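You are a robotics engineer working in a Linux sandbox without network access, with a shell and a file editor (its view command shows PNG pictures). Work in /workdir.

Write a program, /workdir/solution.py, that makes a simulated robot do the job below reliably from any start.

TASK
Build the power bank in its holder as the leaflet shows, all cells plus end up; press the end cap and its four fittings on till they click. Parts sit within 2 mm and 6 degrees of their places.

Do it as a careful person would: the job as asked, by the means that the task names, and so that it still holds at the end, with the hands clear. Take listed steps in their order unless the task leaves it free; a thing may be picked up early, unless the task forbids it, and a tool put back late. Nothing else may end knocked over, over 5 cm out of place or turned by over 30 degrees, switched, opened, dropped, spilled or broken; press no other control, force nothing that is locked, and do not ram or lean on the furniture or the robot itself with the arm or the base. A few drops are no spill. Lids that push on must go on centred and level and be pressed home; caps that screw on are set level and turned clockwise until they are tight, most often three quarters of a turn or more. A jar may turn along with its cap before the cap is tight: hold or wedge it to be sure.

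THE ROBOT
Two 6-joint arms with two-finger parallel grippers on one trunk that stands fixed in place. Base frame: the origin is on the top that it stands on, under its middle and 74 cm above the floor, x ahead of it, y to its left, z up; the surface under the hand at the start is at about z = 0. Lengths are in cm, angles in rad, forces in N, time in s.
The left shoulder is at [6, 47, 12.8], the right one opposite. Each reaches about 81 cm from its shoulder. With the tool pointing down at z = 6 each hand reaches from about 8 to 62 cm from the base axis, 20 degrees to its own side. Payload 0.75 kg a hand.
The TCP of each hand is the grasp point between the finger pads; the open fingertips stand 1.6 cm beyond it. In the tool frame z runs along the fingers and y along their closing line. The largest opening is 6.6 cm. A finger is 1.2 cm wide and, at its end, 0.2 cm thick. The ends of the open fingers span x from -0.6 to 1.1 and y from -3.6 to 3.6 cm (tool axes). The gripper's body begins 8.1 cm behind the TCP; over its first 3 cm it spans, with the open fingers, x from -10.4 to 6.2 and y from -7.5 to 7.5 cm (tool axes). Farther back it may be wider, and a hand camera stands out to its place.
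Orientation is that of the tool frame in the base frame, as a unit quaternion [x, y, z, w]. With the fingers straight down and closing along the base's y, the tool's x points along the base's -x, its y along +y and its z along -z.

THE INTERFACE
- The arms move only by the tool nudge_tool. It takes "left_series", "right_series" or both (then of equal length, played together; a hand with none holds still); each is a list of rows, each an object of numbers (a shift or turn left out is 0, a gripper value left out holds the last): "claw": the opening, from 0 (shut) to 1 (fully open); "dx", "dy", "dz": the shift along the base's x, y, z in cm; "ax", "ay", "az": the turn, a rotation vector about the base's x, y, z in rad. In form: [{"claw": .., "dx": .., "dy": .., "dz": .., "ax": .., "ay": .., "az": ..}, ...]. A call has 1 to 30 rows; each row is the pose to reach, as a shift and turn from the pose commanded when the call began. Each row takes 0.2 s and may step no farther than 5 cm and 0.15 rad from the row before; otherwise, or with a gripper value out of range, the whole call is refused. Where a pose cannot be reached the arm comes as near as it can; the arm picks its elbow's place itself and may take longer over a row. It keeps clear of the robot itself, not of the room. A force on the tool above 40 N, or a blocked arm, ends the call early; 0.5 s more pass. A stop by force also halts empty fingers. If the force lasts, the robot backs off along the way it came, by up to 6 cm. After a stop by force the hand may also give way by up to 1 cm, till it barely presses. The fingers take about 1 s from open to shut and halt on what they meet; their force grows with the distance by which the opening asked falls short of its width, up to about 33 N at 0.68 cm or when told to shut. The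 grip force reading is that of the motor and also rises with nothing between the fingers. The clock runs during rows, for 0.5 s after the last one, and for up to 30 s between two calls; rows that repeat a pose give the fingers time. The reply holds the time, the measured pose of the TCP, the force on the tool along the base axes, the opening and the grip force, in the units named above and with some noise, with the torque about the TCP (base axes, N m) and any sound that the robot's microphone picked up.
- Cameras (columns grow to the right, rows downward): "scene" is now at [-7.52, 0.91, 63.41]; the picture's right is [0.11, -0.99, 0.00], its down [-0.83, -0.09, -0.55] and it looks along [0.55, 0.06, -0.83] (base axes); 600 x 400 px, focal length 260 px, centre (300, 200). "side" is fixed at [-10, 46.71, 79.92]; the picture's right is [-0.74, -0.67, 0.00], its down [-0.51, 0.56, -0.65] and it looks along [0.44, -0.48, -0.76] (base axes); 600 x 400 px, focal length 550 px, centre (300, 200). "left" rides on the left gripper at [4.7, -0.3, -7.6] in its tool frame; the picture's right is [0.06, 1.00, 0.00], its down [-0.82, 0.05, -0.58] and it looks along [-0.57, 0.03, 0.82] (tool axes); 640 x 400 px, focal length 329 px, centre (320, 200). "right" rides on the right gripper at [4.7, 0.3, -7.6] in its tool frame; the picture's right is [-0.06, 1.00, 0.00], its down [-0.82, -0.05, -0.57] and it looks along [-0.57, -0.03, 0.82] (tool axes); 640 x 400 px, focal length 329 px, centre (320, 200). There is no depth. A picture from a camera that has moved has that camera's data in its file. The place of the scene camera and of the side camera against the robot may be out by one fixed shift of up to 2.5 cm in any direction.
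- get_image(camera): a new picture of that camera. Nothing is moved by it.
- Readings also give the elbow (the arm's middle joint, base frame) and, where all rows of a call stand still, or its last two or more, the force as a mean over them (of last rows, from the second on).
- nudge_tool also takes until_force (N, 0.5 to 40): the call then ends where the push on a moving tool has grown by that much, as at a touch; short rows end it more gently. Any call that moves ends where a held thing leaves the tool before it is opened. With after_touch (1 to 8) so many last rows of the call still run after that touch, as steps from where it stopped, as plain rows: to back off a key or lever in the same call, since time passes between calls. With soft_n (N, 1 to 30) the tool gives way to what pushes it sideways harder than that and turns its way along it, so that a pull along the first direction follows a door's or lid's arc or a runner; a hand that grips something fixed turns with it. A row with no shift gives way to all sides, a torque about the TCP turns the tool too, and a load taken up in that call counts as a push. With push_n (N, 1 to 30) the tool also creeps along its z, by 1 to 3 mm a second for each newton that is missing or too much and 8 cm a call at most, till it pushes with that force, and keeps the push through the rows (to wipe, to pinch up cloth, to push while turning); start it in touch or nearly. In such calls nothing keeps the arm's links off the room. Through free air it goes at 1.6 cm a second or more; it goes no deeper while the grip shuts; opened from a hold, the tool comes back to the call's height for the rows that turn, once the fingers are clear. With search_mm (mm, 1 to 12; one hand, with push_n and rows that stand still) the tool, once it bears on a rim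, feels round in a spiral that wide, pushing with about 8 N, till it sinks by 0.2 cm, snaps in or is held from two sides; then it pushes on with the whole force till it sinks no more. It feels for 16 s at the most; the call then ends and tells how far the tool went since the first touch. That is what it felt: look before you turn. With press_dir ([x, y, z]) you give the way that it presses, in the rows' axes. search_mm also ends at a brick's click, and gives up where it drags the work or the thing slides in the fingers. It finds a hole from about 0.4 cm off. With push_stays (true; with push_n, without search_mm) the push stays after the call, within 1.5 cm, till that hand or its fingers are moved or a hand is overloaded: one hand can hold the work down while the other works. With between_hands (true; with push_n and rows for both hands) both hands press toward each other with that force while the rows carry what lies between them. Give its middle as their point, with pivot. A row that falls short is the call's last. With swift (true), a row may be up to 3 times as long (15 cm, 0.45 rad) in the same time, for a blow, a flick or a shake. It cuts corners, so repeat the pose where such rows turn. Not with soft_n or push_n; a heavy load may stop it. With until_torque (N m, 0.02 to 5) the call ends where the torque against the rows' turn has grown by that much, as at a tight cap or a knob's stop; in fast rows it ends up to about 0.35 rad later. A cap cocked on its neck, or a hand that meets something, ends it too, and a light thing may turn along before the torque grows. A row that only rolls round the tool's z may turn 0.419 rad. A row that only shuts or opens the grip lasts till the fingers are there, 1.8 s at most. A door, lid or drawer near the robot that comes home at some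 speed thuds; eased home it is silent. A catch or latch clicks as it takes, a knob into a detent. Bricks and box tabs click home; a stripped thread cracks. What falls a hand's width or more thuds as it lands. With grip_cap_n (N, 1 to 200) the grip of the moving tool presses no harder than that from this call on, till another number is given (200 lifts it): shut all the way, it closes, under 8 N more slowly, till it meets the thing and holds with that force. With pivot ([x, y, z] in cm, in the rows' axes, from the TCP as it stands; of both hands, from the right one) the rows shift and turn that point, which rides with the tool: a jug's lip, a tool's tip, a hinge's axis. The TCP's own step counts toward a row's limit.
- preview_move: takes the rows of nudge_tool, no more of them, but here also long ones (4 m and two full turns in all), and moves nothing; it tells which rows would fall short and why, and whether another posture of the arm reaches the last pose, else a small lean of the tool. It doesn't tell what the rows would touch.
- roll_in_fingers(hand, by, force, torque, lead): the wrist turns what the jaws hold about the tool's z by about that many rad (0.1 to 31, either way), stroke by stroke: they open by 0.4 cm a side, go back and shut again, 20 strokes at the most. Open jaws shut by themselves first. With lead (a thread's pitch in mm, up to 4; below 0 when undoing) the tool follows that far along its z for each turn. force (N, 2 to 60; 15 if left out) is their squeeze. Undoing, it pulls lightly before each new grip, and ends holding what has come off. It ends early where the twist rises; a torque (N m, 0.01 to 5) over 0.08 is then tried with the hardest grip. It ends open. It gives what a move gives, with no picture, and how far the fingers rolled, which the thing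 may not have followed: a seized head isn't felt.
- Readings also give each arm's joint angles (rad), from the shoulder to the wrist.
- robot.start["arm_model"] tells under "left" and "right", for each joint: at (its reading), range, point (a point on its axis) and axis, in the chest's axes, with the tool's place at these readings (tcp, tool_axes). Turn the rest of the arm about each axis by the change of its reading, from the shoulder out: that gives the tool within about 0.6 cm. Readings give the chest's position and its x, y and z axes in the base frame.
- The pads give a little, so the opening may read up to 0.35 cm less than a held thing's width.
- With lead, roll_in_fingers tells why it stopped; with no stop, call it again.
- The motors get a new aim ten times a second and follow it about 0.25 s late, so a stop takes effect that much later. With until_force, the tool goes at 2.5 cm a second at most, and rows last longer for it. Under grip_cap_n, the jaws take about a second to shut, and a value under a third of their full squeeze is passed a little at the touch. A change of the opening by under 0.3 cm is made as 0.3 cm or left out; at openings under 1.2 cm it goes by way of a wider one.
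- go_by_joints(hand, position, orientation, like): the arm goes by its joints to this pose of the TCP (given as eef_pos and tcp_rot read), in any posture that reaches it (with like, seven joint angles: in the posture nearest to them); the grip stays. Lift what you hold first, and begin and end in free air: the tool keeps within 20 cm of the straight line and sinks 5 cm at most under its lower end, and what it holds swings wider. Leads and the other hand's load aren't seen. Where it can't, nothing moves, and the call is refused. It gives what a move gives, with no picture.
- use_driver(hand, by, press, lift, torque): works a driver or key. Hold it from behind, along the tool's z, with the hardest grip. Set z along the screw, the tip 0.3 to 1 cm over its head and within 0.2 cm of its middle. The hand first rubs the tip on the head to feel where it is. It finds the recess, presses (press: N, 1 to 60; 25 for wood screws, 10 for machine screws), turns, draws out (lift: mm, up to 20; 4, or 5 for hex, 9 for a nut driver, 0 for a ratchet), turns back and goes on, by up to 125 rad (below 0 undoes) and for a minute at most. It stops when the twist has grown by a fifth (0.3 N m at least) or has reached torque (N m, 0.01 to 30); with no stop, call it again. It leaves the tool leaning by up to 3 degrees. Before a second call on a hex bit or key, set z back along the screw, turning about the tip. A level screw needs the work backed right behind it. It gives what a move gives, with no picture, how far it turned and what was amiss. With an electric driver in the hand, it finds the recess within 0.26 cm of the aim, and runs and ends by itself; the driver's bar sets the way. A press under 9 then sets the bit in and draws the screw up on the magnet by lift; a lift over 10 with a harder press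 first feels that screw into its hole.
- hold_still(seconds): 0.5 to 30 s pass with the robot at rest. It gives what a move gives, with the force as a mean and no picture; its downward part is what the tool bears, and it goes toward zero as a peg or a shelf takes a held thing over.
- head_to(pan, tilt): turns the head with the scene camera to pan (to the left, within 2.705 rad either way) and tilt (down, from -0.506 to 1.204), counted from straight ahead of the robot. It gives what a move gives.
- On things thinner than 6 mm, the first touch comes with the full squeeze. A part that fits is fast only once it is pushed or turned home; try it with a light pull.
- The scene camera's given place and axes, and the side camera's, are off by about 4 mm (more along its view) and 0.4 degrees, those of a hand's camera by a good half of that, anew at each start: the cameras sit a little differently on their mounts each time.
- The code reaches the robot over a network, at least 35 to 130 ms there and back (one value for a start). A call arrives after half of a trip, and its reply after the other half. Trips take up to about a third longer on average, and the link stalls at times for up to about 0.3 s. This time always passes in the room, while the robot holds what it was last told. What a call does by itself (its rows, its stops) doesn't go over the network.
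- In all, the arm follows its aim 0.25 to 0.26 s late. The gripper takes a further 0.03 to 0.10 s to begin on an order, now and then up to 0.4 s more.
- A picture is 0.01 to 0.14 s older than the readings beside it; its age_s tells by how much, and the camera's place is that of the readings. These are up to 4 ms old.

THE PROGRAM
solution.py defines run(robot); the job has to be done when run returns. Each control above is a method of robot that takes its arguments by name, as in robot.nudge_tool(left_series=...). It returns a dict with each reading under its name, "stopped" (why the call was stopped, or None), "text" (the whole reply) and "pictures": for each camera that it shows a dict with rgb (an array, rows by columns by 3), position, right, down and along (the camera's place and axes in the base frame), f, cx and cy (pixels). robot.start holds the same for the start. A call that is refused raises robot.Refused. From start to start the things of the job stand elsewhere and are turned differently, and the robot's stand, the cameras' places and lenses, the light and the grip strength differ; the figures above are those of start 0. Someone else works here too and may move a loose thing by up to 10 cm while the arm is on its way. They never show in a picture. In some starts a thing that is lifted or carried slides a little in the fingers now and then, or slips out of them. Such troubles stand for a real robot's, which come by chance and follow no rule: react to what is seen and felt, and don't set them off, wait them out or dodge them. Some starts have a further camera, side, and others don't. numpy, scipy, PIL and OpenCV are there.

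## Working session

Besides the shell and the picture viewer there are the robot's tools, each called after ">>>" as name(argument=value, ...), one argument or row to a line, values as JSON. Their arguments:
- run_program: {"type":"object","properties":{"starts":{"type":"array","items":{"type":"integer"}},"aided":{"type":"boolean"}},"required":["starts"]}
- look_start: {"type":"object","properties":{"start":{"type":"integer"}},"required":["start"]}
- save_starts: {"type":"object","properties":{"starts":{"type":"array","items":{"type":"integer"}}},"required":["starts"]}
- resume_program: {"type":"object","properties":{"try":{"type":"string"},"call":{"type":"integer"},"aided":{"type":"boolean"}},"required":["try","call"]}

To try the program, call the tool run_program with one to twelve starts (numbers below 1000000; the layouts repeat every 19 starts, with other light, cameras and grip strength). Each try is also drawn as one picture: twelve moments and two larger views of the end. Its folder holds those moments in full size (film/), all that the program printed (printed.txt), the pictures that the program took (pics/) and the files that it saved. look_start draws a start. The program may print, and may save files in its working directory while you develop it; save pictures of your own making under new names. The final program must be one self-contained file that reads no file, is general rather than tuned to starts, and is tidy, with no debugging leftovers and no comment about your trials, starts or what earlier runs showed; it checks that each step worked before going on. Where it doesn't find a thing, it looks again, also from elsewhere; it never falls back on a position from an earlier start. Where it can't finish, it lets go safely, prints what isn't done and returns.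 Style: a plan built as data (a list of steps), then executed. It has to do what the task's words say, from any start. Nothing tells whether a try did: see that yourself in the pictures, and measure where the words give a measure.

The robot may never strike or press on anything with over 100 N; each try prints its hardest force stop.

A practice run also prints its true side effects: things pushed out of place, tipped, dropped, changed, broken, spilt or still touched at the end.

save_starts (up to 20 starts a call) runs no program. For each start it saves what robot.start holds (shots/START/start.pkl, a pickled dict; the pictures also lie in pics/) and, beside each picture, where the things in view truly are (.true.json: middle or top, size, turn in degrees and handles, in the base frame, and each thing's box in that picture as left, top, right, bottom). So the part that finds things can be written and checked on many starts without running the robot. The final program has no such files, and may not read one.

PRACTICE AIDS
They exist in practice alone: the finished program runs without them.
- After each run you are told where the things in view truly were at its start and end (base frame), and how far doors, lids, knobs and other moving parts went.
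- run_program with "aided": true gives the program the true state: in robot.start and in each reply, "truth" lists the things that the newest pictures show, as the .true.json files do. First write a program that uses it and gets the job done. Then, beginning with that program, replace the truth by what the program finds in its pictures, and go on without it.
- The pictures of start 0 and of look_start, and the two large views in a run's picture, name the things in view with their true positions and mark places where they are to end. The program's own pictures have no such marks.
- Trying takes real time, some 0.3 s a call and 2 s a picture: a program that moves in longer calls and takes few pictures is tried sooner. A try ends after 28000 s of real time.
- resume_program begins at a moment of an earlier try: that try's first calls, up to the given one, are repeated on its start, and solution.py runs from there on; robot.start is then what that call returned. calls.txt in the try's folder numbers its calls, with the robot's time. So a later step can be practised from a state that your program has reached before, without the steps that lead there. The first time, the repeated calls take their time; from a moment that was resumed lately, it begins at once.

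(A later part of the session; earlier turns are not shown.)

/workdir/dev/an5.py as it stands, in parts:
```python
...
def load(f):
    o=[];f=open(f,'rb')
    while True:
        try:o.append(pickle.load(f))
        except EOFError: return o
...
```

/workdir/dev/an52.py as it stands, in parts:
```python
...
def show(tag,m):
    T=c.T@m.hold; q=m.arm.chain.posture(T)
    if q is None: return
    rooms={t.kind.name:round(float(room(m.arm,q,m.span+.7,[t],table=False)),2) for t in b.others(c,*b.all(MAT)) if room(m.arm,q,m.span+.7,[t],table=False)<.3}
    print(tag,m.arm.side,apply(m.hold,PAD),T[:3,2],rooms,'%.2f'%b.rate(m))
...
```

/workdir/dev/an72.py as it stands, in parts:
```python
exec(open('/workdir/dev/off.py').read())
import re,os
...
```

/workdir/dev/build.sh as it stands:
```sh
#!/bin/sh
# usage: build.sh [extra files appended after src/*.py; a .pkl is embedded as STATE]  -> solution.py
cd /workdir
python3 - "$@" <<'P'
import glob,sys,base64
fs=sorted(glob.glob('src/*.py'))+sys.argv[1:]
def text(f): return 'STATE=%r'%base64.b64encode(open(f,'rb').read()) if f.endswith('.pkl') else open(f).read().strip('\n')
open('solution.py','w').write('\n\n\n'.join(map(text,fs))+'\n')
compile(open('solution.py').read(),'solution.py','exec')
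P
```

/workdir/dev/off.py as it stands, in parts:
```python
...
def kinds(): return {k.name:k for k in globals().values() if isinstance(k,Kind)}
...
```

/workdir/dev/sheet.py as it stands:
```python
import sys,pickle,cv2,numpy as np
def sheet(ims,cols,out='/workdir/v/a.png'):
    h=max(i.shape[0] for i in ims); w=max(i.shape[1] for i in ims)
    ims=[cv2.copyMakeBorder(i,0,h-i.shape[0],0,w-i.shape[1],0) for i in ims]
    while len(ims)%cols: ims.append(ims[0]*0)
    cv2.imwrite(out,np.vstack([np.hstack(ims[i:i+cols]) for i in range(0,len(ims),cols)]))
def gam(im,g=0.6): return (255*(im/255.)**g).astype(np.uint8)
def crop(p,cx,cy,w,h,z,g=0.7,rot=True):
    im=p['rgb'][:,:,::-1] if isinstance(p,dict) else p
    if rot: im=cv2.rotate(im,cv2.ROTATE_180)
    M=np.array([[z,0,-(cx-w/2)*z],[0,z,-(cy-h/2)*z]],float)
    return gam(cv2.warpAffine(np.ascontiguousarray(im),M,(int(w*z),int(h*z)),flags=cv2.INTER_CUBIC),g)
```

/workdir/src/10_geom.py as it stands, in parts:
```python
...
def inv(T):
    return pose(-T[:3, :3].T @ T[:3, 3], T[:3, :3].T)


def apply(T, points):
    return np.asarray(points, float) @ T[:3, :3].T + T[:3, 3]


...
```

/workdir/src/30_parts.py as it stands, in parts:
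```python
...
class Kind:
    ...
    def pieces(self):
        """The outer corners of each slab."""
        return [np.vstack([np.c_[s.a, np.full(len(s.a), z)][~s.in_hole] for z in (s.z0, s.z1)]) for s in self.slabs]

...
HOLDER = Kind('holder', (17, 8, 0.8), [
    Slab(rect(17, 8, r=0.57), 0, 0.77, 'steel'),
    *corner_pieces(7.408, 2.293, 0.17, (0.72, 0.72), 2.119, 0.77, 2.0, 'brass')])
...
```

```bash
cd /workdir && grep -v "locate\|stops so far" runs/060_start180/log.txt | cut -c1-150 | head -36;  cat /tmp/d?.txt | cut -c1-300
```

```text
STEP 5 cell 409 time 453 cpu 1
  POLES [411] tilt 90 [[None], [7.66]]
   creep 413 T z 4.11 err [-0.1 -0.2  3.7] mm [-0.5 -0.1  0. ] deg F [3.5, -3.9, 3.6]
   creep 414   z 3.41 err [ 0.4 -0.2  2.4] mm [-0.7 -0.3  0. ] deg F [0.8, -3.3, 4.2]
   creep 415 T z 2.86 err [-0.9  0.6 -1.1] mm [ 0.3 -0.1  0.1] deg F [-8.3, 12.6, 1.3]
   creep 416   z 2.41 err [-0.  -0.2 -0.2] mm [-0.3 -0.5 -0.1] deg F [1.7, -3.6, 4.4]
PRINT 419 the cell had to be pushed clear; trying again
EXAMINE [24.52  8.63  1.  ] left [422, 424]
  FOUND cell [25.16  8.59  1.24] z 1.24 tilt 90 yaw -89 ['0.73', '0.87']
SEARCHED time 481 cpu 5
SAVED f424.pkl call 424
  POLES [426] tilt 90 [[None], [6.97]]
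 PICK 426 cell left [25.17  8.61  1.24] tilt 90 gap 1.4 tool z [-0.  0. -1.]
  POLES [429, 431, 434] tilt 90 [[None, None, None], [1.02, None, None]]
   creep 435 T z 4.03 err [-0.1  0.3 -0.1] mm [ 0.1 -0.3 -0.1] deg F [2.3, -2.3, 4.7]
   creep 436   z 3.33 err [ 0.1  0.4 -0.8] mm [ 0.4 -0.2 -0.2] deg F [-0.2, -1.1, 5.7]
   creep 437   z 2.78 err [0.  0.1 0.9] mm [ 0.4 -0.2 -0.1] deg F [1.2, -2.1, 4.9]
   creep 438   z 2.33 err [ 0.1 -0.  -0.7] mm [ 0.4 -0.2 -0.1] deg F [1.2, -2.9, 4.9]
  jaws [-0.1  0.2 -0.2] mm [ 0.  -0.  -0.1] deg w 1.7
  grip 442 True agree 0.66 moved [ 0.3 -0.2  0.5] mm [ 0.  -2.   0.1] deg w 1.7
  tips in part [0.2  1.24]
 SETDOWN 442 cell [14. 12.  0.]
  grip 444 True agree 0.79 moved [-0.1  0.2 -0.1] mm [-0.   0.6  0.1] deg w 1.7
   creep 445 T z 3.63 err [ 0.8 -0.2  0.4] mm [-0.3 -0.3 -0.2] deg F [0.4, -0.3, 4.5]
   creep 446   z 3.03 err [-0.1  0.1  0.4] mm [-0.3 -0.3 -0.1] deg F [0.9, -1.1, 6.2]
   creep 447   z 2.53 err [-0.2 -0.6  0.1] mm [-0.3 -0.3 -0.1] deg F [0.4, -2.7, 5.9]
   creep 448   z 2.34 err [-0.2 -0.5  0.2] mm [-0.3 -0.3 -0.1] deg F [0.4, -1.6, 5.1]
   creep 449   z 2.16 err [ 0.   0.  -0.3] mm [-0.2 -0.3 -0.1] deg F [0.1, -2.4, 6.1]
   creep 450   z 1.93 err [ 0.  -0.4  0.9] mm [-0.4 -0.4 -0.2] deg F [0.5, -2.0, 7.5]
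   creep 451   z 1.82 err [ 0.3 -0.8  0.9] mm [-0.6 -0.4 -0.2] deg F [-0.6, -1.7, 10.7]
   creep 452   z 1.71 err [ 0.4 -1.   1.8] mm [-0.6 -0.4 -0.2] deg F [1.0, -1.7, 16.7]
  SINK 452 from [-0.2 -0.6  6.1] mm [-0.3 -0.3 -0.1] deg rests -0.04 owed 0.27 now [ 0.4 -1.  -0.4] mm [-0.6 -0.4 -0.2] deg
  jaws [-0.2  1.4 -2.1] mm [0.5 0.1 0.4] deg w 3.41
  POLES [457] tilt 90 [[None], [1.05]]
 PICK 457 cell left [14.05 11.79  0.87] tilt 90 gap 1.4 tool z [-0.15  0.69 -0.71]
  POLES [459, 461, 464] tilt 90 [[None, None, None], [None, None, None]]
100 L5 79s ok | spac(38,22 t180)>l(41,42 t75); toppled; cont(28,5 t0)>l(41,42 t0); boar(26,6 t0)>l(41,42 t0); gaug(29,8 t90)>l(8,15 t90); gaug(8,15 t90)>l(5,15 t0); red (10,2 t90)>r(5,-12 t90); red (5,-12 t90)>r(5,-12 t0); yell(20,-15 t65)>r(44,-36 t65); yell(44,-36 t65)>r(44,-36 t0); port(15,-12 t9
101 L6 41s ok | cont(40,26 t180)>l(41,39 t75); toppled x2; boar(40,8 t180)>r(11,12 t75); red (15,-18 t180)>r(8,-12 t90); red (8,-12 t90)>r(8,-12 t0); yell(23,-14 t65)>r(8,-12 t0); port(18,-4 t90)>l(14,12 t90); port(14,12 t90)>l(14,12 t0)
102 L7 58s ok | cell(36,15 t90)>r(14,-12 t0); spac(38,21 t180)>l(41,42 t75); toppled x4; cont(43,18 t180)>l(41,39 t75); boar(38,5 t180)>r(11,12 t75); gaug(37,4 t90)>l(14,12 t90); gaug(14,12 t90)>l(14,12 t0); end (39,-22 t180)>r(11,15 t75); red (26,-20 t180)>r(14,-12 t90); red (14,-12 t90)>l(14,12 t0
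103 L8 17s ok | cell(24,17 t90)>l(17,15 t0); cont(44,24 t180)>l(41,39 t75); toppled; boar(36,3 t0)>l(11,15 t0); gaug(25,-3 t90)>r(8,-12 t90); gaug(8,-12 t90)>r(8,-12 t0); red (23,-2 t65)>r(14,-12 t65); red (15,-12 t65)>r(14,-12 t0); yell(18,-19 t65)>r(14,-12 t0); port(27,-11 t66)>r(14,-12 t0)
104 L9 55s ok | spac(33,25 t180)>l(41,42 t75); toppled x2; cont(36,3 t180)>l(11,12 t75); red (23,-2 t90)>r(5,-15 t90); red (5,-15 t90)>r(5,-12 t0); port(26,-15 t90)>r(14,-12 t90); port(14,-13 t90)>r(14,-12 t0); port(24,-9 t180)>r(14,-12 t90); port(14,-12 t90)>l(14,12 t0)
105 L10 107s ok | spac(26,25 t180)>l(41,42 t75); toppled x4; cont(27,0 t180)>l(41,39 t75); boar(27,7 t180)>l(41,42 t75); gaug(27,2 t180)>l(8,15 t90); gaug(8,15 t90)>r(5,-12 t0); SHOVED end cap x3; end (26,-28 t180)>l(41,42 t75); yell(16,-1 t65)>l(5,12 t65); yell(5,12 t65)>l(5,12 t0); port(19,-13 t90
106 L11 24s ok | spac(42,22 t180)>l(41,42 t75); toppled; gaug(37,5 t90)>l(14,12 t0); red (28,-12 t65)>r(8,-12 t0); yell(22,1 t90)>l(14,3 t0); port(30,-15 t90)>r(14,-12 t90); port(14,-12 t90)>r(14,-12 t0)
107 L12 26s ok | boar(40,5 t180)>l(11,12 t75); toppled x2; end (35,-17 t180)>r(8,-15 t180); end (8,-15 t180)>r(8,-18 t75); red (22,0 t90)>r(14,-12 t90); red (14,-12 t90)>r(14,-12 t0); yell(24,-7 t90)>r(14,-12 t0); port(24,-3 t180)>r(14,-12 t90); port(14,-12 t90)>l(14,12 t0)
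108 L13 49s ok | boar(38,9 t180)>l(41,42 t75); toppled x2; end (37,-12 t180)>r(5,-21 t75); red (15,-6 t90)>r(14,-12 t90); red (14,-13 t90)>r(14,-12 t0); yell(9,17 t0)>l(11,6 t0); port(20,-22 t90)>r(14,-12 t90); port(14,-12 t90)>r(14,-12 t0) x2; port(24,-2 t90)>r(14,-12 t90)
109 L14 36s ok | spac(31,30 t180)>l(41,42 t75); toppled; red (20,16 t180)>l(14,12 t90); red (14,12 t90)>r(14,-12 t0); yell(16,4 t90)>r(14,-12 t0); port(24,-2 t90)>l(14,12 t0)
110 L15 48s ok | cell(22,15 t90)>l(14,12 t0); boar(39,3 t180)>l(11,12 t75); toppled; gaug(44,5 t90)>l(14,12 t0); red (29,-12 t65)>r(14,-12 t65); red (14,-12 t65)>l(14,12 t0); yell(24,-8 t65)>r(14,-12 t0); port(24,2 t90)>l(14,12 t90); port(13,12 t90)>l(14,12 t0)
111 L16 47s ok | cont(39,6 t0)>l(11,15 t0); gaug(36,-5 t90)>r(14,-12 t90); gaug(14,-12 t90)>r(14,-12 t0); red (21,-7 t65)>r(14,-12 t65); red (14,-12 t65)>r(14,-12 t0); yell(23,4 t180)>l(11,9 t90); yell(11,9 t90)>l(11,6 t0); port(28,-17 t90)>r(14,-12 t0)
112 L17 87s ok | spac(29,24 t180)>l(41,42 t75); toppled x3; cont(31,11 t0)>l(41,42 t0); boar(29,-0 t180)>l(41,42 t180); boar(41,42 t180)>l(41,42 t75); gaug(31,1 t90)>r(44,-36 t90); gaug(44,-36 t90)>r(44,-36 t0); SHOVED end cap x3; end (27,-27 t180)>l(41,42 t75); red (15,-18 t65)>r(5,-24 t0); port(5,
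113 L18 37s ok | spac(36,19 t0)>l(41,42 t0); gaug(38,6 t90)>l(17,15 t90); gaug(17,15 t90)>l(17,15 t0); yell(20,-12 t180)>r(14,-12 t90); yell(14,-12 t90)>l(14,9 t0); port(25,2 t90)>r(14,-12 t0)
114 L0 25s ok | cell(50,30 t90)>l(44,36 t0); cont(47,25 t180)>l(41,39 t75); toppled x2; gaug(35,2 t0)>l(14,12 t0); end (37,-19 t180)>r(11,-18 t75); red (28,-12 t65)>r(14,-12 t0); port(22,5 t66)>r(14,-12 t0)
115 L1 31s ok | cell(39,22 t90)>l(41,42 t0); cont(39,16 t0)>l(41,45 t0); boar(37,7 t180)>l(8,15 t75); toppled x2; end (41,-9 t180)>l(8,18 t75); red (19,-17 t65)>r(17,-12 t0); yell(24,6 t90)>r(17,-12 t0); port(24,-16 t66)>r(14,-3 t66); port(14,-3 t66)>r(14,-3 t0); port(30,-10 t65)>r(14,-3 t0)
```

```bash
cd /workdir && rm -rf keep/src_061; cp -r src keep/src_061; dev/build.sh dev/hooks.py && echo built
```

```text
built
```

>>> run_program(
  starts=[183,184,185,186,187,188,189,190],
)

```text
start 183: the program ran to its end; ended at 1305 s after 1098 calls; force stops 0; side effects: none; picture: runs/061_start183/film.png
truly, at the start (base frame, cm): purple cell middle [15.6, 12.4, 3.3], turned -88.0 degrees; purple cell middle [26.6, 16.0, 3.9], turned -90.0 degrees; purple cell middle [22.8, 6.0, 3.6], turned 177.0 degrees; purple cell middle [37.3, 36.4, 0.9], turned 179.0 degrees; purple cell middle [32.0, 16.0, 3.9], turned -90.0 degrees; purple cell middle [32.0, 11.8, 3.9], turned -90.0 degrees; orange cell spacer middle [39.8, 23.5, 1.0], turned -88.0 degrees; contact strip middle [45.8, 23.5, 1.1], turned -92.0 degrees; green charge board middle [39.8, 7.5, 1.4], turned -88.0 degrees; charge gauge middle [45.8, 7.5, 1.3], turned -90.0 degrees; blue aluminium sleeve middle [46.6, -15.9, 3.8], turned 116.0 degrees; white end cap middle [37.8, -21.5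, 1.5], turned -90.0 degrees; rubber port cover middle [23.3, -3.9, 0.9], turned 108.0 degrees; rubber port cover middle [24.2, -20.6, 0.9], turned -74.0 degrees; red power button middle [9.7, -1.4, 0.6], turned -27.0 degrees; yellow torch lens middle [23.6, -9.0, 0.9], turned 0.0 degrees
truly, at the end (base frame, cm): purple cell middle [30.3, -0.5, 4.7], turned -81.0 degrees; purple cell middle [30.3, -2.6, 4.7], turned -113.0 degrees; purple cell middle [30.3, -6.6, 4.7], turned -176.0 degrees; purple cell middle [30.3, 3.6, 4.7], turned -49.0 degrees; purple cell middle [30.3, 1.6, 4.7], turned 85.0 degrees; purple cell middle [30.2, -4.6, 4.7], turned -113.0 degrees; orange cell spacer middle [30.3, -1.5, 8.0], turned -90.0 degrees; contact strip middle [30.3, -1.5, 8.3], turned -90.0 degrees; green charge board middle [30.3, -1.5, 8.9], turned -90.0 degrees; charge gauge middle [30.3, -2.3, 8.9], turned -89.0 degrees; blue aluminium sleeve middle [30.3, -1.5, 6.0], turned 90.0 degrees; white end cap middle [30.3, -1.5, 9.9], turned -90.0 degrees; rubber port cover middle [30.3, 0.5, 10.5], turned -89.0 degrees; rubber port cover middle [30.3, 2.9, 10.5], turned -89.0 degrees; red power button middle [30.3, -4.8, 10.5], turned 39.0 degrees; yellow torch lens middle [30.3, -6.5, 10.5], turned 64.0 degrees
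the cell has slipped in the fingers; trying again
The power bank is built.

start 184: the program ran to its end; ended at 1240 s after 1058 calls; force stops 0; side effects: none; picture: runs/061_start184/film.png
truly, at the start (base frame, cm): purple cell middle [17.3, 18.6, 0.9], turned 91.0 degrees; purple cell middle [26.6, 16.0, 3.9], turned -90.0 degrees; purple cell middle [22.4, -10.4, 3.6], turned 13.0 degrees; purple cell middle [32.0, 20.2, 3.9], turned -90.0 degrees; purple cell middle [32.0, 16.0, 3.9], turned -90.0 degrees; purple cell middle [32.0, 11.8, 3.9], turned -90.0 degrees; orange cell spacer middle [33.2, 31.3, 1.0], turned 44.0 degrees; contact strip middle [45.8, 23.5, 1.1], turned -92.0 degrees; green charge board middle [39.8, 7.5, 1.4], turned -88.0 degrees; charge gauge middle [45.8, 7.5, 1.3], turned -90.0 degrees; blue aluminium sleeve middle [48.0, -13.6, 3.8], turned -94.0 degrees; white end cap middle [37.8, -21.5, 1.5], turned -90.0 degrees; rubber port cover middle [13.1, -18.6, 0.6], turned -69.0 degrees; rubber port cover middle [21.1, -6.9, 0.5], turned 104.0 degrees; red power button middle [14.0, -10.0, 0.6], turned -73.0 degrees; yellow torch lens middle [19.3, 7.9, 0.6], turned 114.0 degrees
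truly, at the end (base frame, cm): purple cell middle [30.3, 3.5, 4.7], turned 73.0 degrees; purple cell middle [30.3, -0.6, 4.7], turned -113.0 degrees; purple cell middle [30.3, -6.8, 4.7], turned 19.0 degrees; purple cell middle [30.3, 1.4, 4.7], turned -114.0 degrees; purple cell middle [30.3, -2.7, 4.7], turned -114.0 degrees; purple cell middle [30.3, -4.7, 4.7], turned -113.0 degrees; orange cell spacer middle [30.3, -1.6, 8.0], turned 90.0 degrees; contact strip middle [30.3, -1.6, 8.3], turned -90.0 degrees; green charge board middle [30.3, -1.6, 8.9], turned -90.0 degrees; charge gauge middle [30.3, -2.4, 8.9], turned -89.0 degrees; blue aluminium sleeve middle [30.3, -1.6, 6.0], turned -90.0 degrees; white end cap middle [30.3, -1.6, 9.9], turned -89.0 degrees; rubber port cover middle [30.3, 2.8, 10.5], turned -90.0 degrees; rubber port cover middle [30.3, 0.4, 10.5], turned -89.0 degrees; red power button middle [30.3, -4.9, 10.5], turned -67.0 degrees; yellow torch lens middle [30.4, -6.6, 10.5], turned 120.0 degrees
The power bank is built.

start 185: the program ran to its end; ended at 53 s after 24 calls; force stops 0; side effects: none; picture: runs/061_start185/film.png
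truly, at the start (base frame, cm): purple cell middle [9.0, 17.9, 3.3], turned 133.0 degrees; purple cell middle [8.3, 9.2, 3.3], turned -173.0 degrees; purple cell middle [16.9, -4.8, 3.3], turned -132.0 degrees; purple cell middle [53.5, 32.1, 0.9], turned -89.0 degrees; purple cell middle [32.0, 16.0, 3.9], turned -90.0 degrees; purple cell middle [32.0, 11.8, 3.9], turned -90.0 degrees; orange cell spacer middle [31.6, 28.9, 1.0], turned 154.0 degrees; contact strip middle [45.8, 23.5, 1.1], turned -92.0 degrees; green charge board middle [39.8, 7.5, 1.4], turned -88.0 degrees; charge gauge middle [45.8, 7.5, 1.3], turned -90.0 degrees; blue aluminium sleeve middle [43.9, -18.8, 3.8], turned -92.0 degrees; white end cap middle [37.8, -21.5, 1.5], turned -90.0 degrees; rubber port cover middle [26.1, -19.6, 0.9], turned -25.0 degrees; rubber port cover middle [23.2, -4.7, 0.9], turned -110.0 degrees; red power button middle [27.8, -24.2, 0.9], turned -144.0 degrees; yellow torch lens middle [24.1, -10.4, 0.9], turned 149.0 degrees
truly, at the end (base frame, cm): purple cell middle [9.0, 17.9, 3.3], turned 133.0 degrees; purple cell middle [8.3, 9.2, 3.3], turned -173.0 degrees; purple cell middle [16.9, -4.8, 3.3], turned -132.0 degrees; purple cell middle [53.5, 32.1, 0.9], turned -89.0 degrees; purple cell middle [32.0, 16.0, 3.9], turned -90.0 degrees; purple cell middle [32.0, 11.8, 3.9], turned -90.0 degrees; orange cell spacer middle [31.6, 28.9, 1.0], turned 154.0 degrees; contact strip middle [45.8, 23.5, 1.1], turned -92.0 degrees; green charge board middle [39.8, 7.5, 1.4], turned -88.0 degrees; charge gauge middle [45.8, 7.5, 1.3], turned -90.0 degrees; blue aluminium sleeve middle [43.9, -18.8, 3.8], turned -92.0 degrees; white end cap middle [37.8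, -21.5, 1.5], turned -90.0 degrees; rubber port cover middle [26.1, -19.6, 0.9], turned -25.0 degrees; rubber port cover middle [23.2, -4.7, 0.9], turned -110.0 degrees; red power button middle [27.8, -24.2, 0.9], turned -144.0 degrees; yellow torch lens middle [24.1, -10.4, 0.9], turned 149.0 degrees
Stopped: the left hand could not see the holder well enough.  Not done: cell, cell, cell, cell, cell, cell, spacer, contact strip, board, gauge, sleeve, end cap, red button, yellow lens, port cover, port cover.

start 186: the program ran to its end; ended at 1147 s after 947 calls; force stops 0; side effects: none; picture: runs/061_start186/film.png
truly, at the start (base frame, cm): purple cell middle [22.3, 22.7, 3.6], turned 161.0 degrees; purple cell middle [17.6, 15.9, 0.9], turned 92.0 degrees; purple cell middle [22.4, -2.4, 3.6], turned -174.0 degrees; purple cell middle [49.7, 23.7, 3.6], turned 166.0 degrees; purple cell middle [32.0, 16.0, 3.9], turned -90.0 degrees; purple cell middle [32.0, 11.8, 3.9], turned -90.0 degrees; orange cell spacer middle [37.0, 27.3, 1.0], turned 167.0 degrees; contact strip middle [45.8, 23.5, 1.1], turned -92.0 degrees; green charge board middle [39.8, 7.5, 1.4], turned -88.0 degrees; charge gauge middle [45.8, 7.5, 1.3], turned -90.0 degrees; blue aluminium sleeve middle [47.3, -15.3, 3.8], turned -108.0 degrees; white end cap middle [37.8, -21.5, 1.5], turned -90.0 degrees; rubber port cover middle [14.9, -1.1, 0.6], turned 118.0 degrees; rubber port cover middle [12.9, -19.8, 0.6], turned -120.0 degrees; red power button middle [27.9, -17.6, 0.9], turned 136.0 degrees; yellow torch lens middle [23.9, -8.6, 0.9], turned -115.0 degrees
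truly, at the end (base frame, cm): purple cell middle [30.3, -0.6, 4.7], turned 137.0 degrees; purple cell middle [30.3, 3.5, 4.7], turned -147.0 degrees; purple cell middle [30.3, -6.7, 4.7], turned -168.0 degrees; purple cell middle [30.3, 1.5, 4.7], turned 112.0 degrees; purple cell middle [30.3, -2.6, 4.7], turned -113.0 degrees; purple cell middle [30.3, -4.7, 4.7], turned -113.0 degrees; orange cell spacer middle [30.3, -1.6, 8.0], turned 90.0 degrees; contact strip middle [30.3, -1.6, 8.3], turned -90.0 degrees; green charge board middle [30.3, -1.6, 8.9], turned -90.0 degrees; charge gauge middle [30.3, -2.3, 8.9], turned -90.0 degrees; blue aluminium sleeve middle [30.3, -1.6, 6.0], turned -91.0 degrees; white end cap middle [30.3, -1.6, 9.9], turned -91.0 degrees; rubber port cover middle [30.4, 2.8, 10.5], turned 89.0 degrees; rubber port cover middle [30.3, 0.4, 10.5], turned -91.0 degrees; red power button middle [30.2, -4.9, 10.5], turned 141.0 degrees; yellow torch lens middle [30.2, -6.6, 10.5], turned -52.0 degrees
The power bank is built.

start 187: the program ran to its end; ended at 1256 s after 1011 calls; force stops 2, the hardest at 40 N; side effects: none; picture: runs/061_start187/film.png
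truly, at the start (base frame, cm): purple cell middle [26.6, 20.2, 3.9], turned -90.0 degrees; purple cell middle [12.4, 17.5, 3.3], turned 155.0 degrees; purple cell middle [22.5, 4.4, 3.6], turned -107.0 degrees; purple cell middle [53.5, 27.2, 0.9], turned -89.0 degrees; purple cell middle [32.0, 16.0, 3.9], turned -90.0 degrees; purple cell middle [32.0, 11.8, 3.9], turned -90.0 degrees; orange cell spacer middle [32.8, 26.9, 1.0], turned 179.0 degrees; contact strip middle [45.8, 23.5, 1.1], turned -92.0 degrees; green charge board middle [39.8, 7.5, 1.4], turned -88.0 degrees; charge gauge middle [45.8, 7.5, 1.3], turned -90.0 degrees; blue aluminium sleeve middle [45.3, -21.5, 3.8], turned -92.0 degrees; white end cap middle [37.8, -21.5, 1.5], turned -90.0 degrees; rubber port cover middle [24.4, -25.2, 0.9], turned 84.0 degrees; rubber port cover middle [24.2, -21.1, 0.9], turned 133.0 degrees; red power button middle [20.9, -8.1, 0.6], turned -28.0 degrees; yellow torch lens middle [19.2, 5.7, 0.6], turned 110.0 degrees
truly, at the end (base frame, cm): purple cell middle [30.3, -2.7, 4.7], turned -114.0 degrees; purple cell middle [30.3, 1.4, 4.7], turned 159.0 degrees; purple cell middle [30.3, -6.8, 4.7], turned -102.0 degrees; purple cell middle [30.2, 3.4, 4.7], turned 70.0 degrees; purple cell middle [30.3, -0.6, 4.7], turned -116.0 degrees; purple cell middle [30.3, -4.8, 4.7], turned -115.0 degrees; orange cell spacer middle [30.3, -1.7, 8.0], turned 90.0 degrees; contact strip middle [30.3, -1.7, 8.3], turned -90.0 degrees; green charge board middle [30.3, -1.7, 8.9], turned -90.0 degrees; charge gauge middle [30.3, -2.5, 8.9], turned -90.0 degrees; blue aluminium sleeve middle [30.3, -1.7, 6.0], turned -90.0 degrees; white end cap middle [30.2, -1.7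, 9.9], turned -90.0 degrees; rubber port cover middle [30.2, 2.7, 10.5], turned 90.0 degrees; rubber port cover middle [30.2, 0.3, 10.5], turned 90.0 degrees; red power button middle [30.3, -5.0, 10.5], turned 8.0 degrees; yellow torch lens middle [30.3, -6.7, 10.5], turned 126.0 degrees
The power bank is built.

start 188: the program ran to its end; ended at 1064 s after 914 calls; force stops 0; side effects: none; picture: runs/061_start188/film.png
truly, at the start (base frame, cm): purple cell middle [10.9, 21.5, 3.3], turned 100.0 degrees; purple cell middle [5.7, 11.3, 3.3], turned -149.0 degrees; purple cell middle [13.9, -4.5, 3.6], turned -110.0 degrees; purple cell middle [17.4, 29.7, 3.6], turned -156.0 degrees; purple cell middle [22.0, 16.0, 3.9], turned -90.0 degrees; purple cell middle [22.0, 11.8, 3.9], turned -90.0 degrees; orange cell spacer middle [27.2, 24.5, 1.0], turned 83.0 degrees; contact strip middle [35.8, 23.5, 1.1], turned -92.0 degrees; green charge board middle [29.8, 7.5, 1.4], turned -88.0 degrees; charge gauge middle [35.8, 7.5, 1.3], turned -90.0 degrees; blue aluminium sleeve middle [35.3, -21.5, 3.8], turned -92.0 degrees; white end cap middle [27.8, -21.5, 1.5], turned -90.0 degrees; rubber port cover middle [11.9, -19.8, 0.9], turned 138.0 degrees; rubber port cover middle [12.1, -15.0, 0.9], turned 137.0 degrees; red power button middle [15.0, -23.9, 0.9], turned -76.0 degrees; yellow torch lens middle [16.7, -17.6, 0.9], turned 11.0 degrees
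truly, at the end (base frame, cm): purple cell middle [20.3, 1.5, 4.7], turned 166.0 degrees; purple cell middle [20.3, -4.7, 4.7], turned -143.0 degrees; purple cell middle [20.3, -6.6, 4.7], turned -104.0 degrees; purple cell middle [20.3, 3.5, 4.7], turned -89.0 degrees; purple cell middle [20.4, -2.6, 4.7], turned -113.0 degrees; purple cell middle [20.3, -0.6, 4.7], turned -113.0 degrees; orange cell spacer middle [20.3, -1.6, 8.0], turned 91.0 degrees; contact strip middle [20.3, -1.6, 8.3], turned -89.0 degrees; green charge board middle [20.3, -1.5, 8.9], turned -89.0 degrees; charge gauge middle [20.3, -2.3, 8.9], turned -89.0 degrees; blue aluminium sleeve middle [20.3, -1.5, 6.0], turned -89.0 degrees; white end cap middle [20.3, -1.6, 9.9], turned -89.0 degrees; rubber port cover middle [20.2, 2.8, 10.5], turned 92.0 degrees; rubber port cover middle [20.3, 0.4, 10.5], turned 92.0 degrees; red power button middle [20.4, -4.8, 10.5], turned -72.0 degrees; yellow torch lens middle [20.4, -6.5, 10.5], turned 17.0 degrees
The power bank is built.

start 189: the program ran to its end; ended at 1259 s after 1008 calls; force stops 0; side effects: none; picture: runs/061_start189/film.png
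truly, at the start (base frame, cm): purple cell middle [22.5, 20.5, 3.6], turned -54.0 degrees; purple cell middle [12.7, 14.3, 3.3], turned 128.0 degrees; purple cell middle [17.1, -0.3, 3.3], turned 57.0 degrees; purple cell middle [47.6, 32.0, 3.6], turned -130.0 degrees; purple cell middle [32.0, 16.0, 3.9], turned -90.0 degrees; purple cell middle [32.0, 11.8, 3.9], turned -90.0 degrees; orange cell spacer middle [41.3, 29.6, 1.0], turned 80.0 degrees; contact strip middle [45.8, 23.5, 1.1], turned -92.0 degrees; green charge board middle [39.8, 7.5, 1.4], turned -88.0 degrees; charge gauge middle [45.8, 7.5, 1.3], turned -90.0 degrees; blue aluminium sleeve middle [49.0, -9.7, 3.8], turned 90.0 degrees; white end cap middle [37.8, -21.5, 1.5], turned -90.0 degrees; rubber port cover middle [20.9, -10.8, 0.6], turned -94.0 degrees; rubber port cover middle [22.1, 3.2, 0.9], turned -94.0 degrees; red power button middle [15.9, 6.9, 0.6], turned 95.0 degrees; yellow torch lens middle [12.3, -1.0, 0.6], turned -127.0 degrees
truly, at the end (base frame, cm): purple cell middle [30.3, 3.6, 4.7], turned -79.0 degrees; purple cell middle [30.3, -0.5, 4.7], turned 135.0 degrees; purple cell middle [30.3, -6.6, 4.7], turned 64.0 degrees; purple cell middle [30.3, -4.5, 4.7], turned -114.0 degrees; purple cell middle [30.3, 1.6, 4.7], turned -115.0 degrees; orange cell spacer middle [30.4, -1.5, 8.0], turned 90.0 degrees; contact strip middle [30.4, -1.4, 8.3], turned -90.0 degrees; green charge board middle [30.4, -1.4, 8.9], turned -90.0 degrees; charge gauge middle [30.4, -2.2, 8.9], turned -90.0 degrees; blue aluminium sleeve middle [30.3, -1.4, 6.0], turned 90.0 degrees; white end cap middle [30.3, -1.4, 9.9], turned -90.0 degrees; rubber port cover middle [30.3, 3.0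, 10.5], turned -90.0 degrees; rubber port cover middle [30.3, 0.6, 10.5], turned -89.0 degrees; red power button middle [30.3, -4.7, 10.5], turned 100.0 degrees; yellow torch lens middle [30.3, -6.4, 10.5], turned -96.0 degrees; red phone middle [35.1, -66.0, 6.7], turned -90.0 degrees
The power bank is built.

start 190: the program ran to its end; ended at 1333 s after 1106 calls; force stops 0; side effects: none; picture: runs/061_start190/film.png
truly, at the start (base frame, cm): purple cell middle [17.3, 20.2, 0.9], turned 93.0 degrees; purple cell middle [6.2, 8.7, 3.3], turned -2.0 degrees; purple cell middle [22.1, 12.0, 3.6], turned 53.0 degrees; purple cell middle [53.1, 27.0, 0.9], turned -90.0 degrees; purple cell middle [32.0, 16.0, 3.9], turned -90.0 degrees; purple cell middle [32.0, 11.8, 3.9], turned -90.0 degrees; orange cell spacer middle [33.1, 31.6, 1.0], turned -105.0 degrees; contact strip middle [45.8, 23.5, 1.1], turned -92.0 degrees; green charge board middle [39.8, 7.5, 1.4], turned -88.0 degrees; charge gauge middle [45.8, 7.5, 1.3], turned -90.0 degrees; blue aluminium sleeve middle [42.8, -7.0, 3.8], turned -66.0 degrees; white end cap middle [37.8, -21.5, 1.5], turned -90.0 degrees; rubber port cover middle [20.4, 4.5, 0.9], turned -1.0 degrees; rubber port cover middle [17.5, -0.7, 0.6], turned -4.0 degrees; red power button middle [27.9, -20.4, 0.9], turned -126.0 degrees; yellow torch lens middle [23.5, -3.5, 0.9], turned -32.0 degrees
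truly, at the end (base frame, cm): purple cell middle [30.3, 3.6, 4.7], turned -129.0 degrees; purple cell middle [30.3, -2.6, 4.7], turned 59.0 degrees; purple cell middle [30.3, 1.5, 4.7], turned -162.0 degrees; purple cell middle [30.3, -4.6, 4.7], turned -115.0 degrees; purple cell middle [30.2, -6.7, 4.7], turned -114.0 degrees; orange cell spacer middle [30.2, -1.6, 8.0], turned -90.0 degrees; contact strip middle [30.2, -1.6, 8.3], turned -90.0 degrees; green charge board middle [30.2, -1.6, 8.9], turned -90.0 degrees; charge gauge middle [30.2, -2.4, 8.9], turned -90.0 degrees; blue aluminium sleeve middle [30.2, -1.5, 6.0], turned -90.0 degrees; white end cap middle [30.3, -1.5, 9.9], turned -90.0 degrees; rubber port cover middle [30.3, 0.5, 10.5], turned 90.0 degrees; rubber port cover middle [30.3, 2.9, 10.5], turned 90.0 degrees; red power button middle [30.3, -4.8, 10.5], turned -91.0 degrees; yellow torch lens middle [30.3, -6.5, 10.5], turned 69.0 degrees; red phone middle [35.1, -66.0, 6.7], turned -90.0 degrees
the fingers missed the yellow lens; trying again
The power bank is built.
```

```bash
cd /workdir; cat runs/061_start185/log.txt | cut -c1-200 | head -30; ls runs/061_start185 runs/061_start185/pics; cat runs/061_start185/calls.txt | cut -c1-150; cat dev/show.py
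```

```text
OVERVIEW 4
  FOUND mat [36.88  0.87  0.15] z 0.00 tilt 0 yaw -90 ['0.62']
  FOUND leaflet [60.67  3.53 13.54] z 0.31 tilt 27 yaw -88 ['0.90']
  FOUND holder [31.63  0.39  0.7 ] z 0.30 tilt 0 yaw -90 ['0.88']
  FOUND rack [30.86 17.75  1.05] z 0.30 tilt 0 yaw -91 ['0.79']
PRINT 23 Stopped: the left hand could not see the holder well enough.  Not done: cell, cell, cell, cell, cell, cell, spacer, contact strip, board, gauge, sleeve, end cap, red button, yellow lens, port
runs/061_start185:
calls.txt
film
film.png
log.txt
moves.pkl
pics
printed.txt
solution.py
v0004.pkl
v0006.pkl
v0008.pkl
v0010.pkl
v0012.pkl
v0015.pkl
v0017.pkl
v0019.pkl
v0021.pkl
v0023.pkl

runs/061_start185/pics:
000_left.json
000_left.png
000_right.json
000_right.png
000_scene.json
000_scene.png
000_side.json
000_side.png
005_scene.json
005_scene.png
008_left.json
008_left.png
010_left.json
010_left.png
013_left.json
013_left.png
015_left.json
015_left.png
019_left.json
019_left.png
021_left.json
021_left.png
024_left.json
024_left.png
026_left.json
026_left.png
029_left.json
029_left.png
1 1.2 s head_to
2 3.5 s nudge_tool
3 7.7 s nudge_tool
4 7.8 s get_image
5 13.2 s nudge_tool
6 13.3 s get_image
7 15.7 s nudge_tool
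8 15.8 s get_image
9 19.3 s nudge_tool
10 19.4 s get_image
11 23.1 s nudge_tool
12 23.2 s get_image
13 29.8 s nudge_tool
14 30.6 s nudge_tool
15 30.7 s get_image
16 34.5 s nudge_tool
17 34.6 s get_image
18 41.0 s nudge_tool
19 41.1 s get_image
20 44.2 s nudge_tool
21 44.4 s get_image
22 47.8 s nudge_tool
23 47.9 s get_image
24 52.9 s nudge_tool
import cv2,glob,sys,numpy as np
run=sys.argv[1]; fs=sorted(glob.glob('/workdir/runs/%s*/o*.jpg'%run))
if len(sys.argv)>2: fs=[f for f in fs if str(int(f[-8:-4])) in sys.argv[2:]]
ims=[cv2.resize(cv2.imread(f),None,fx=.6,fy=.6,interpolation=cv2.INTER_AREA) for f in fs[:6]]
for im,f in zip(ims,fs): cv2.putText(im,f[-8:-4],(5,20),0,.7,(0,0,255),2)
if len(ims)%2: ims.append(ims[0]*0)
cv2.imwrite('/workdir/v/show.jpg',np.vstack([np.hstack(ims[i:i+2]) for i in range(0,len(ims),2)]))
```

```bash
cd /workdir && cat dev/off.py; cat > /tmp/t.py <<'P'
exec(open('/workdir/dev/off.py').read())
import glob
K=kinds(); ims=[]
for f in sorted(glob.glob('runs/061_start185/v0*.pkl'))[1:]:
    s=pickle.load(open(f,'rb')); im=cv2.imdecode(s['png'],1)[:,:,::-1].copy(); T=s['T']
    for name,size,P,built in s['things']:
        if name=='holder':
            p=apply(inv(T),apply(P,HOLDER.pieces[0])); uv=p[:,:2]/p[:,2:]*s['f']+(320,200)
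            cv2.polylines(im,[cv2.convexHull(uv.astype(np.int32))],True,(0,0,255),1)
    im=cv2.rotate(im,cv2.ROTATE_180); cv2.putText(im,f[-8:-4],(5,20),0,.7,(0,0,255),2); ims.append(cv2.resize(im,None,fx=.7,fy=.7,interpolation=cv2.INTER_AREA))
cv2.imwrite('v/show.jpg',np.vstack([np.hstack(ims[i:i+3]) for i in (0,3,6)]))
P
python /tmp/t.py
```

```text
"""offline helpers: exec the src files, load stored views"""
import glob,pickle,sys
sys.path.insert(0,'/workdir/dev')
for _f in sorted(glob.glob('/workdir/src/*.py')): exec(compile(open(_f).read(),_f,'exec'))
from sheet import sheet,crop
np.set_printoptions(precision=2,suppress=True,linewidth=200)
def kinds(): return {k.name:k for k in globals().values() if isinstance(k,Kind)}
def lv(run,n):
    d=pickle.load(open(sorted(glob.glob('/workdir/runs/%s*/v%04d.pkl'%(run,n)),key=len)[0],'rb'))
    rgb=cv2.imdecode(d['png'],1); v=View(dict(rgb=rgb,f=d['f'],cx=rgb.shape[1]/2,cy=rgb.shape[0]/2,right=EX,down=EY,along=EZ,position=(0,0,0)),d['T'])
    if d['side']!='scene': v.hand=Fingers(v,d['mount'],d['width'])
    K=kinds(); th=[]
    for name,size,T,built in d['things']:
        t=Thing(K.get(name) or Kind(name,size,[]),T); t.built=built; th.append(t)
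    v.things=th; v.held=None if d['held'] is None else th[d['held']]; v.tool=d['tool']; v.n=n; v.d=d
    return v
def numbers(run): return sorted(int(f[-8:-4]) for f in glob.glob('/workdir/runs/%s*/v*.pkl'%run))
def v6(g): return '%s mm %s deg'%(np.round(g[:3]*10,1),np.round(g[3:]/DEG,1))
def overlay(view,edges,z=2,rot=True,g=.7):
    im=(np.clip(view.rgb[:,:,::-1],0,1)**g*255).astype(np.uint8); im=cv2.resize(im,None,fx=z,fy=z,interpolation=cv2.INTER_CUBIC)
    for e in edges:
        if not len(e): continue
        e.measure(2.0); uv=e.project()[0]; err=e.misfit()[0]
        for p,r,s in zip(uv,err,e.sure):
            q=(p+.5)*z-.5
            cv2.circle(im,(int(q[0]*16),int(q[1]*16)),16,(0,255,0) if s>0 and abs(r)<.6 else (0,255,255) if s>0 and abs(r)<1.2 else (0,0,255),-1,cv2.LINE_AA,4)
    return cv2.rotate(im,cv2.ROTATE_180) if rot else im
def around(view,im,point,w,h,z=2,rot=True):
    u,v=(view.project(point)+.5)*z
    if rot: u,v=im.shape[1]-u,im.shape[0]-v
    return cv2.getRectSubPix(im,(w,h),(float(u),float(v)))
```

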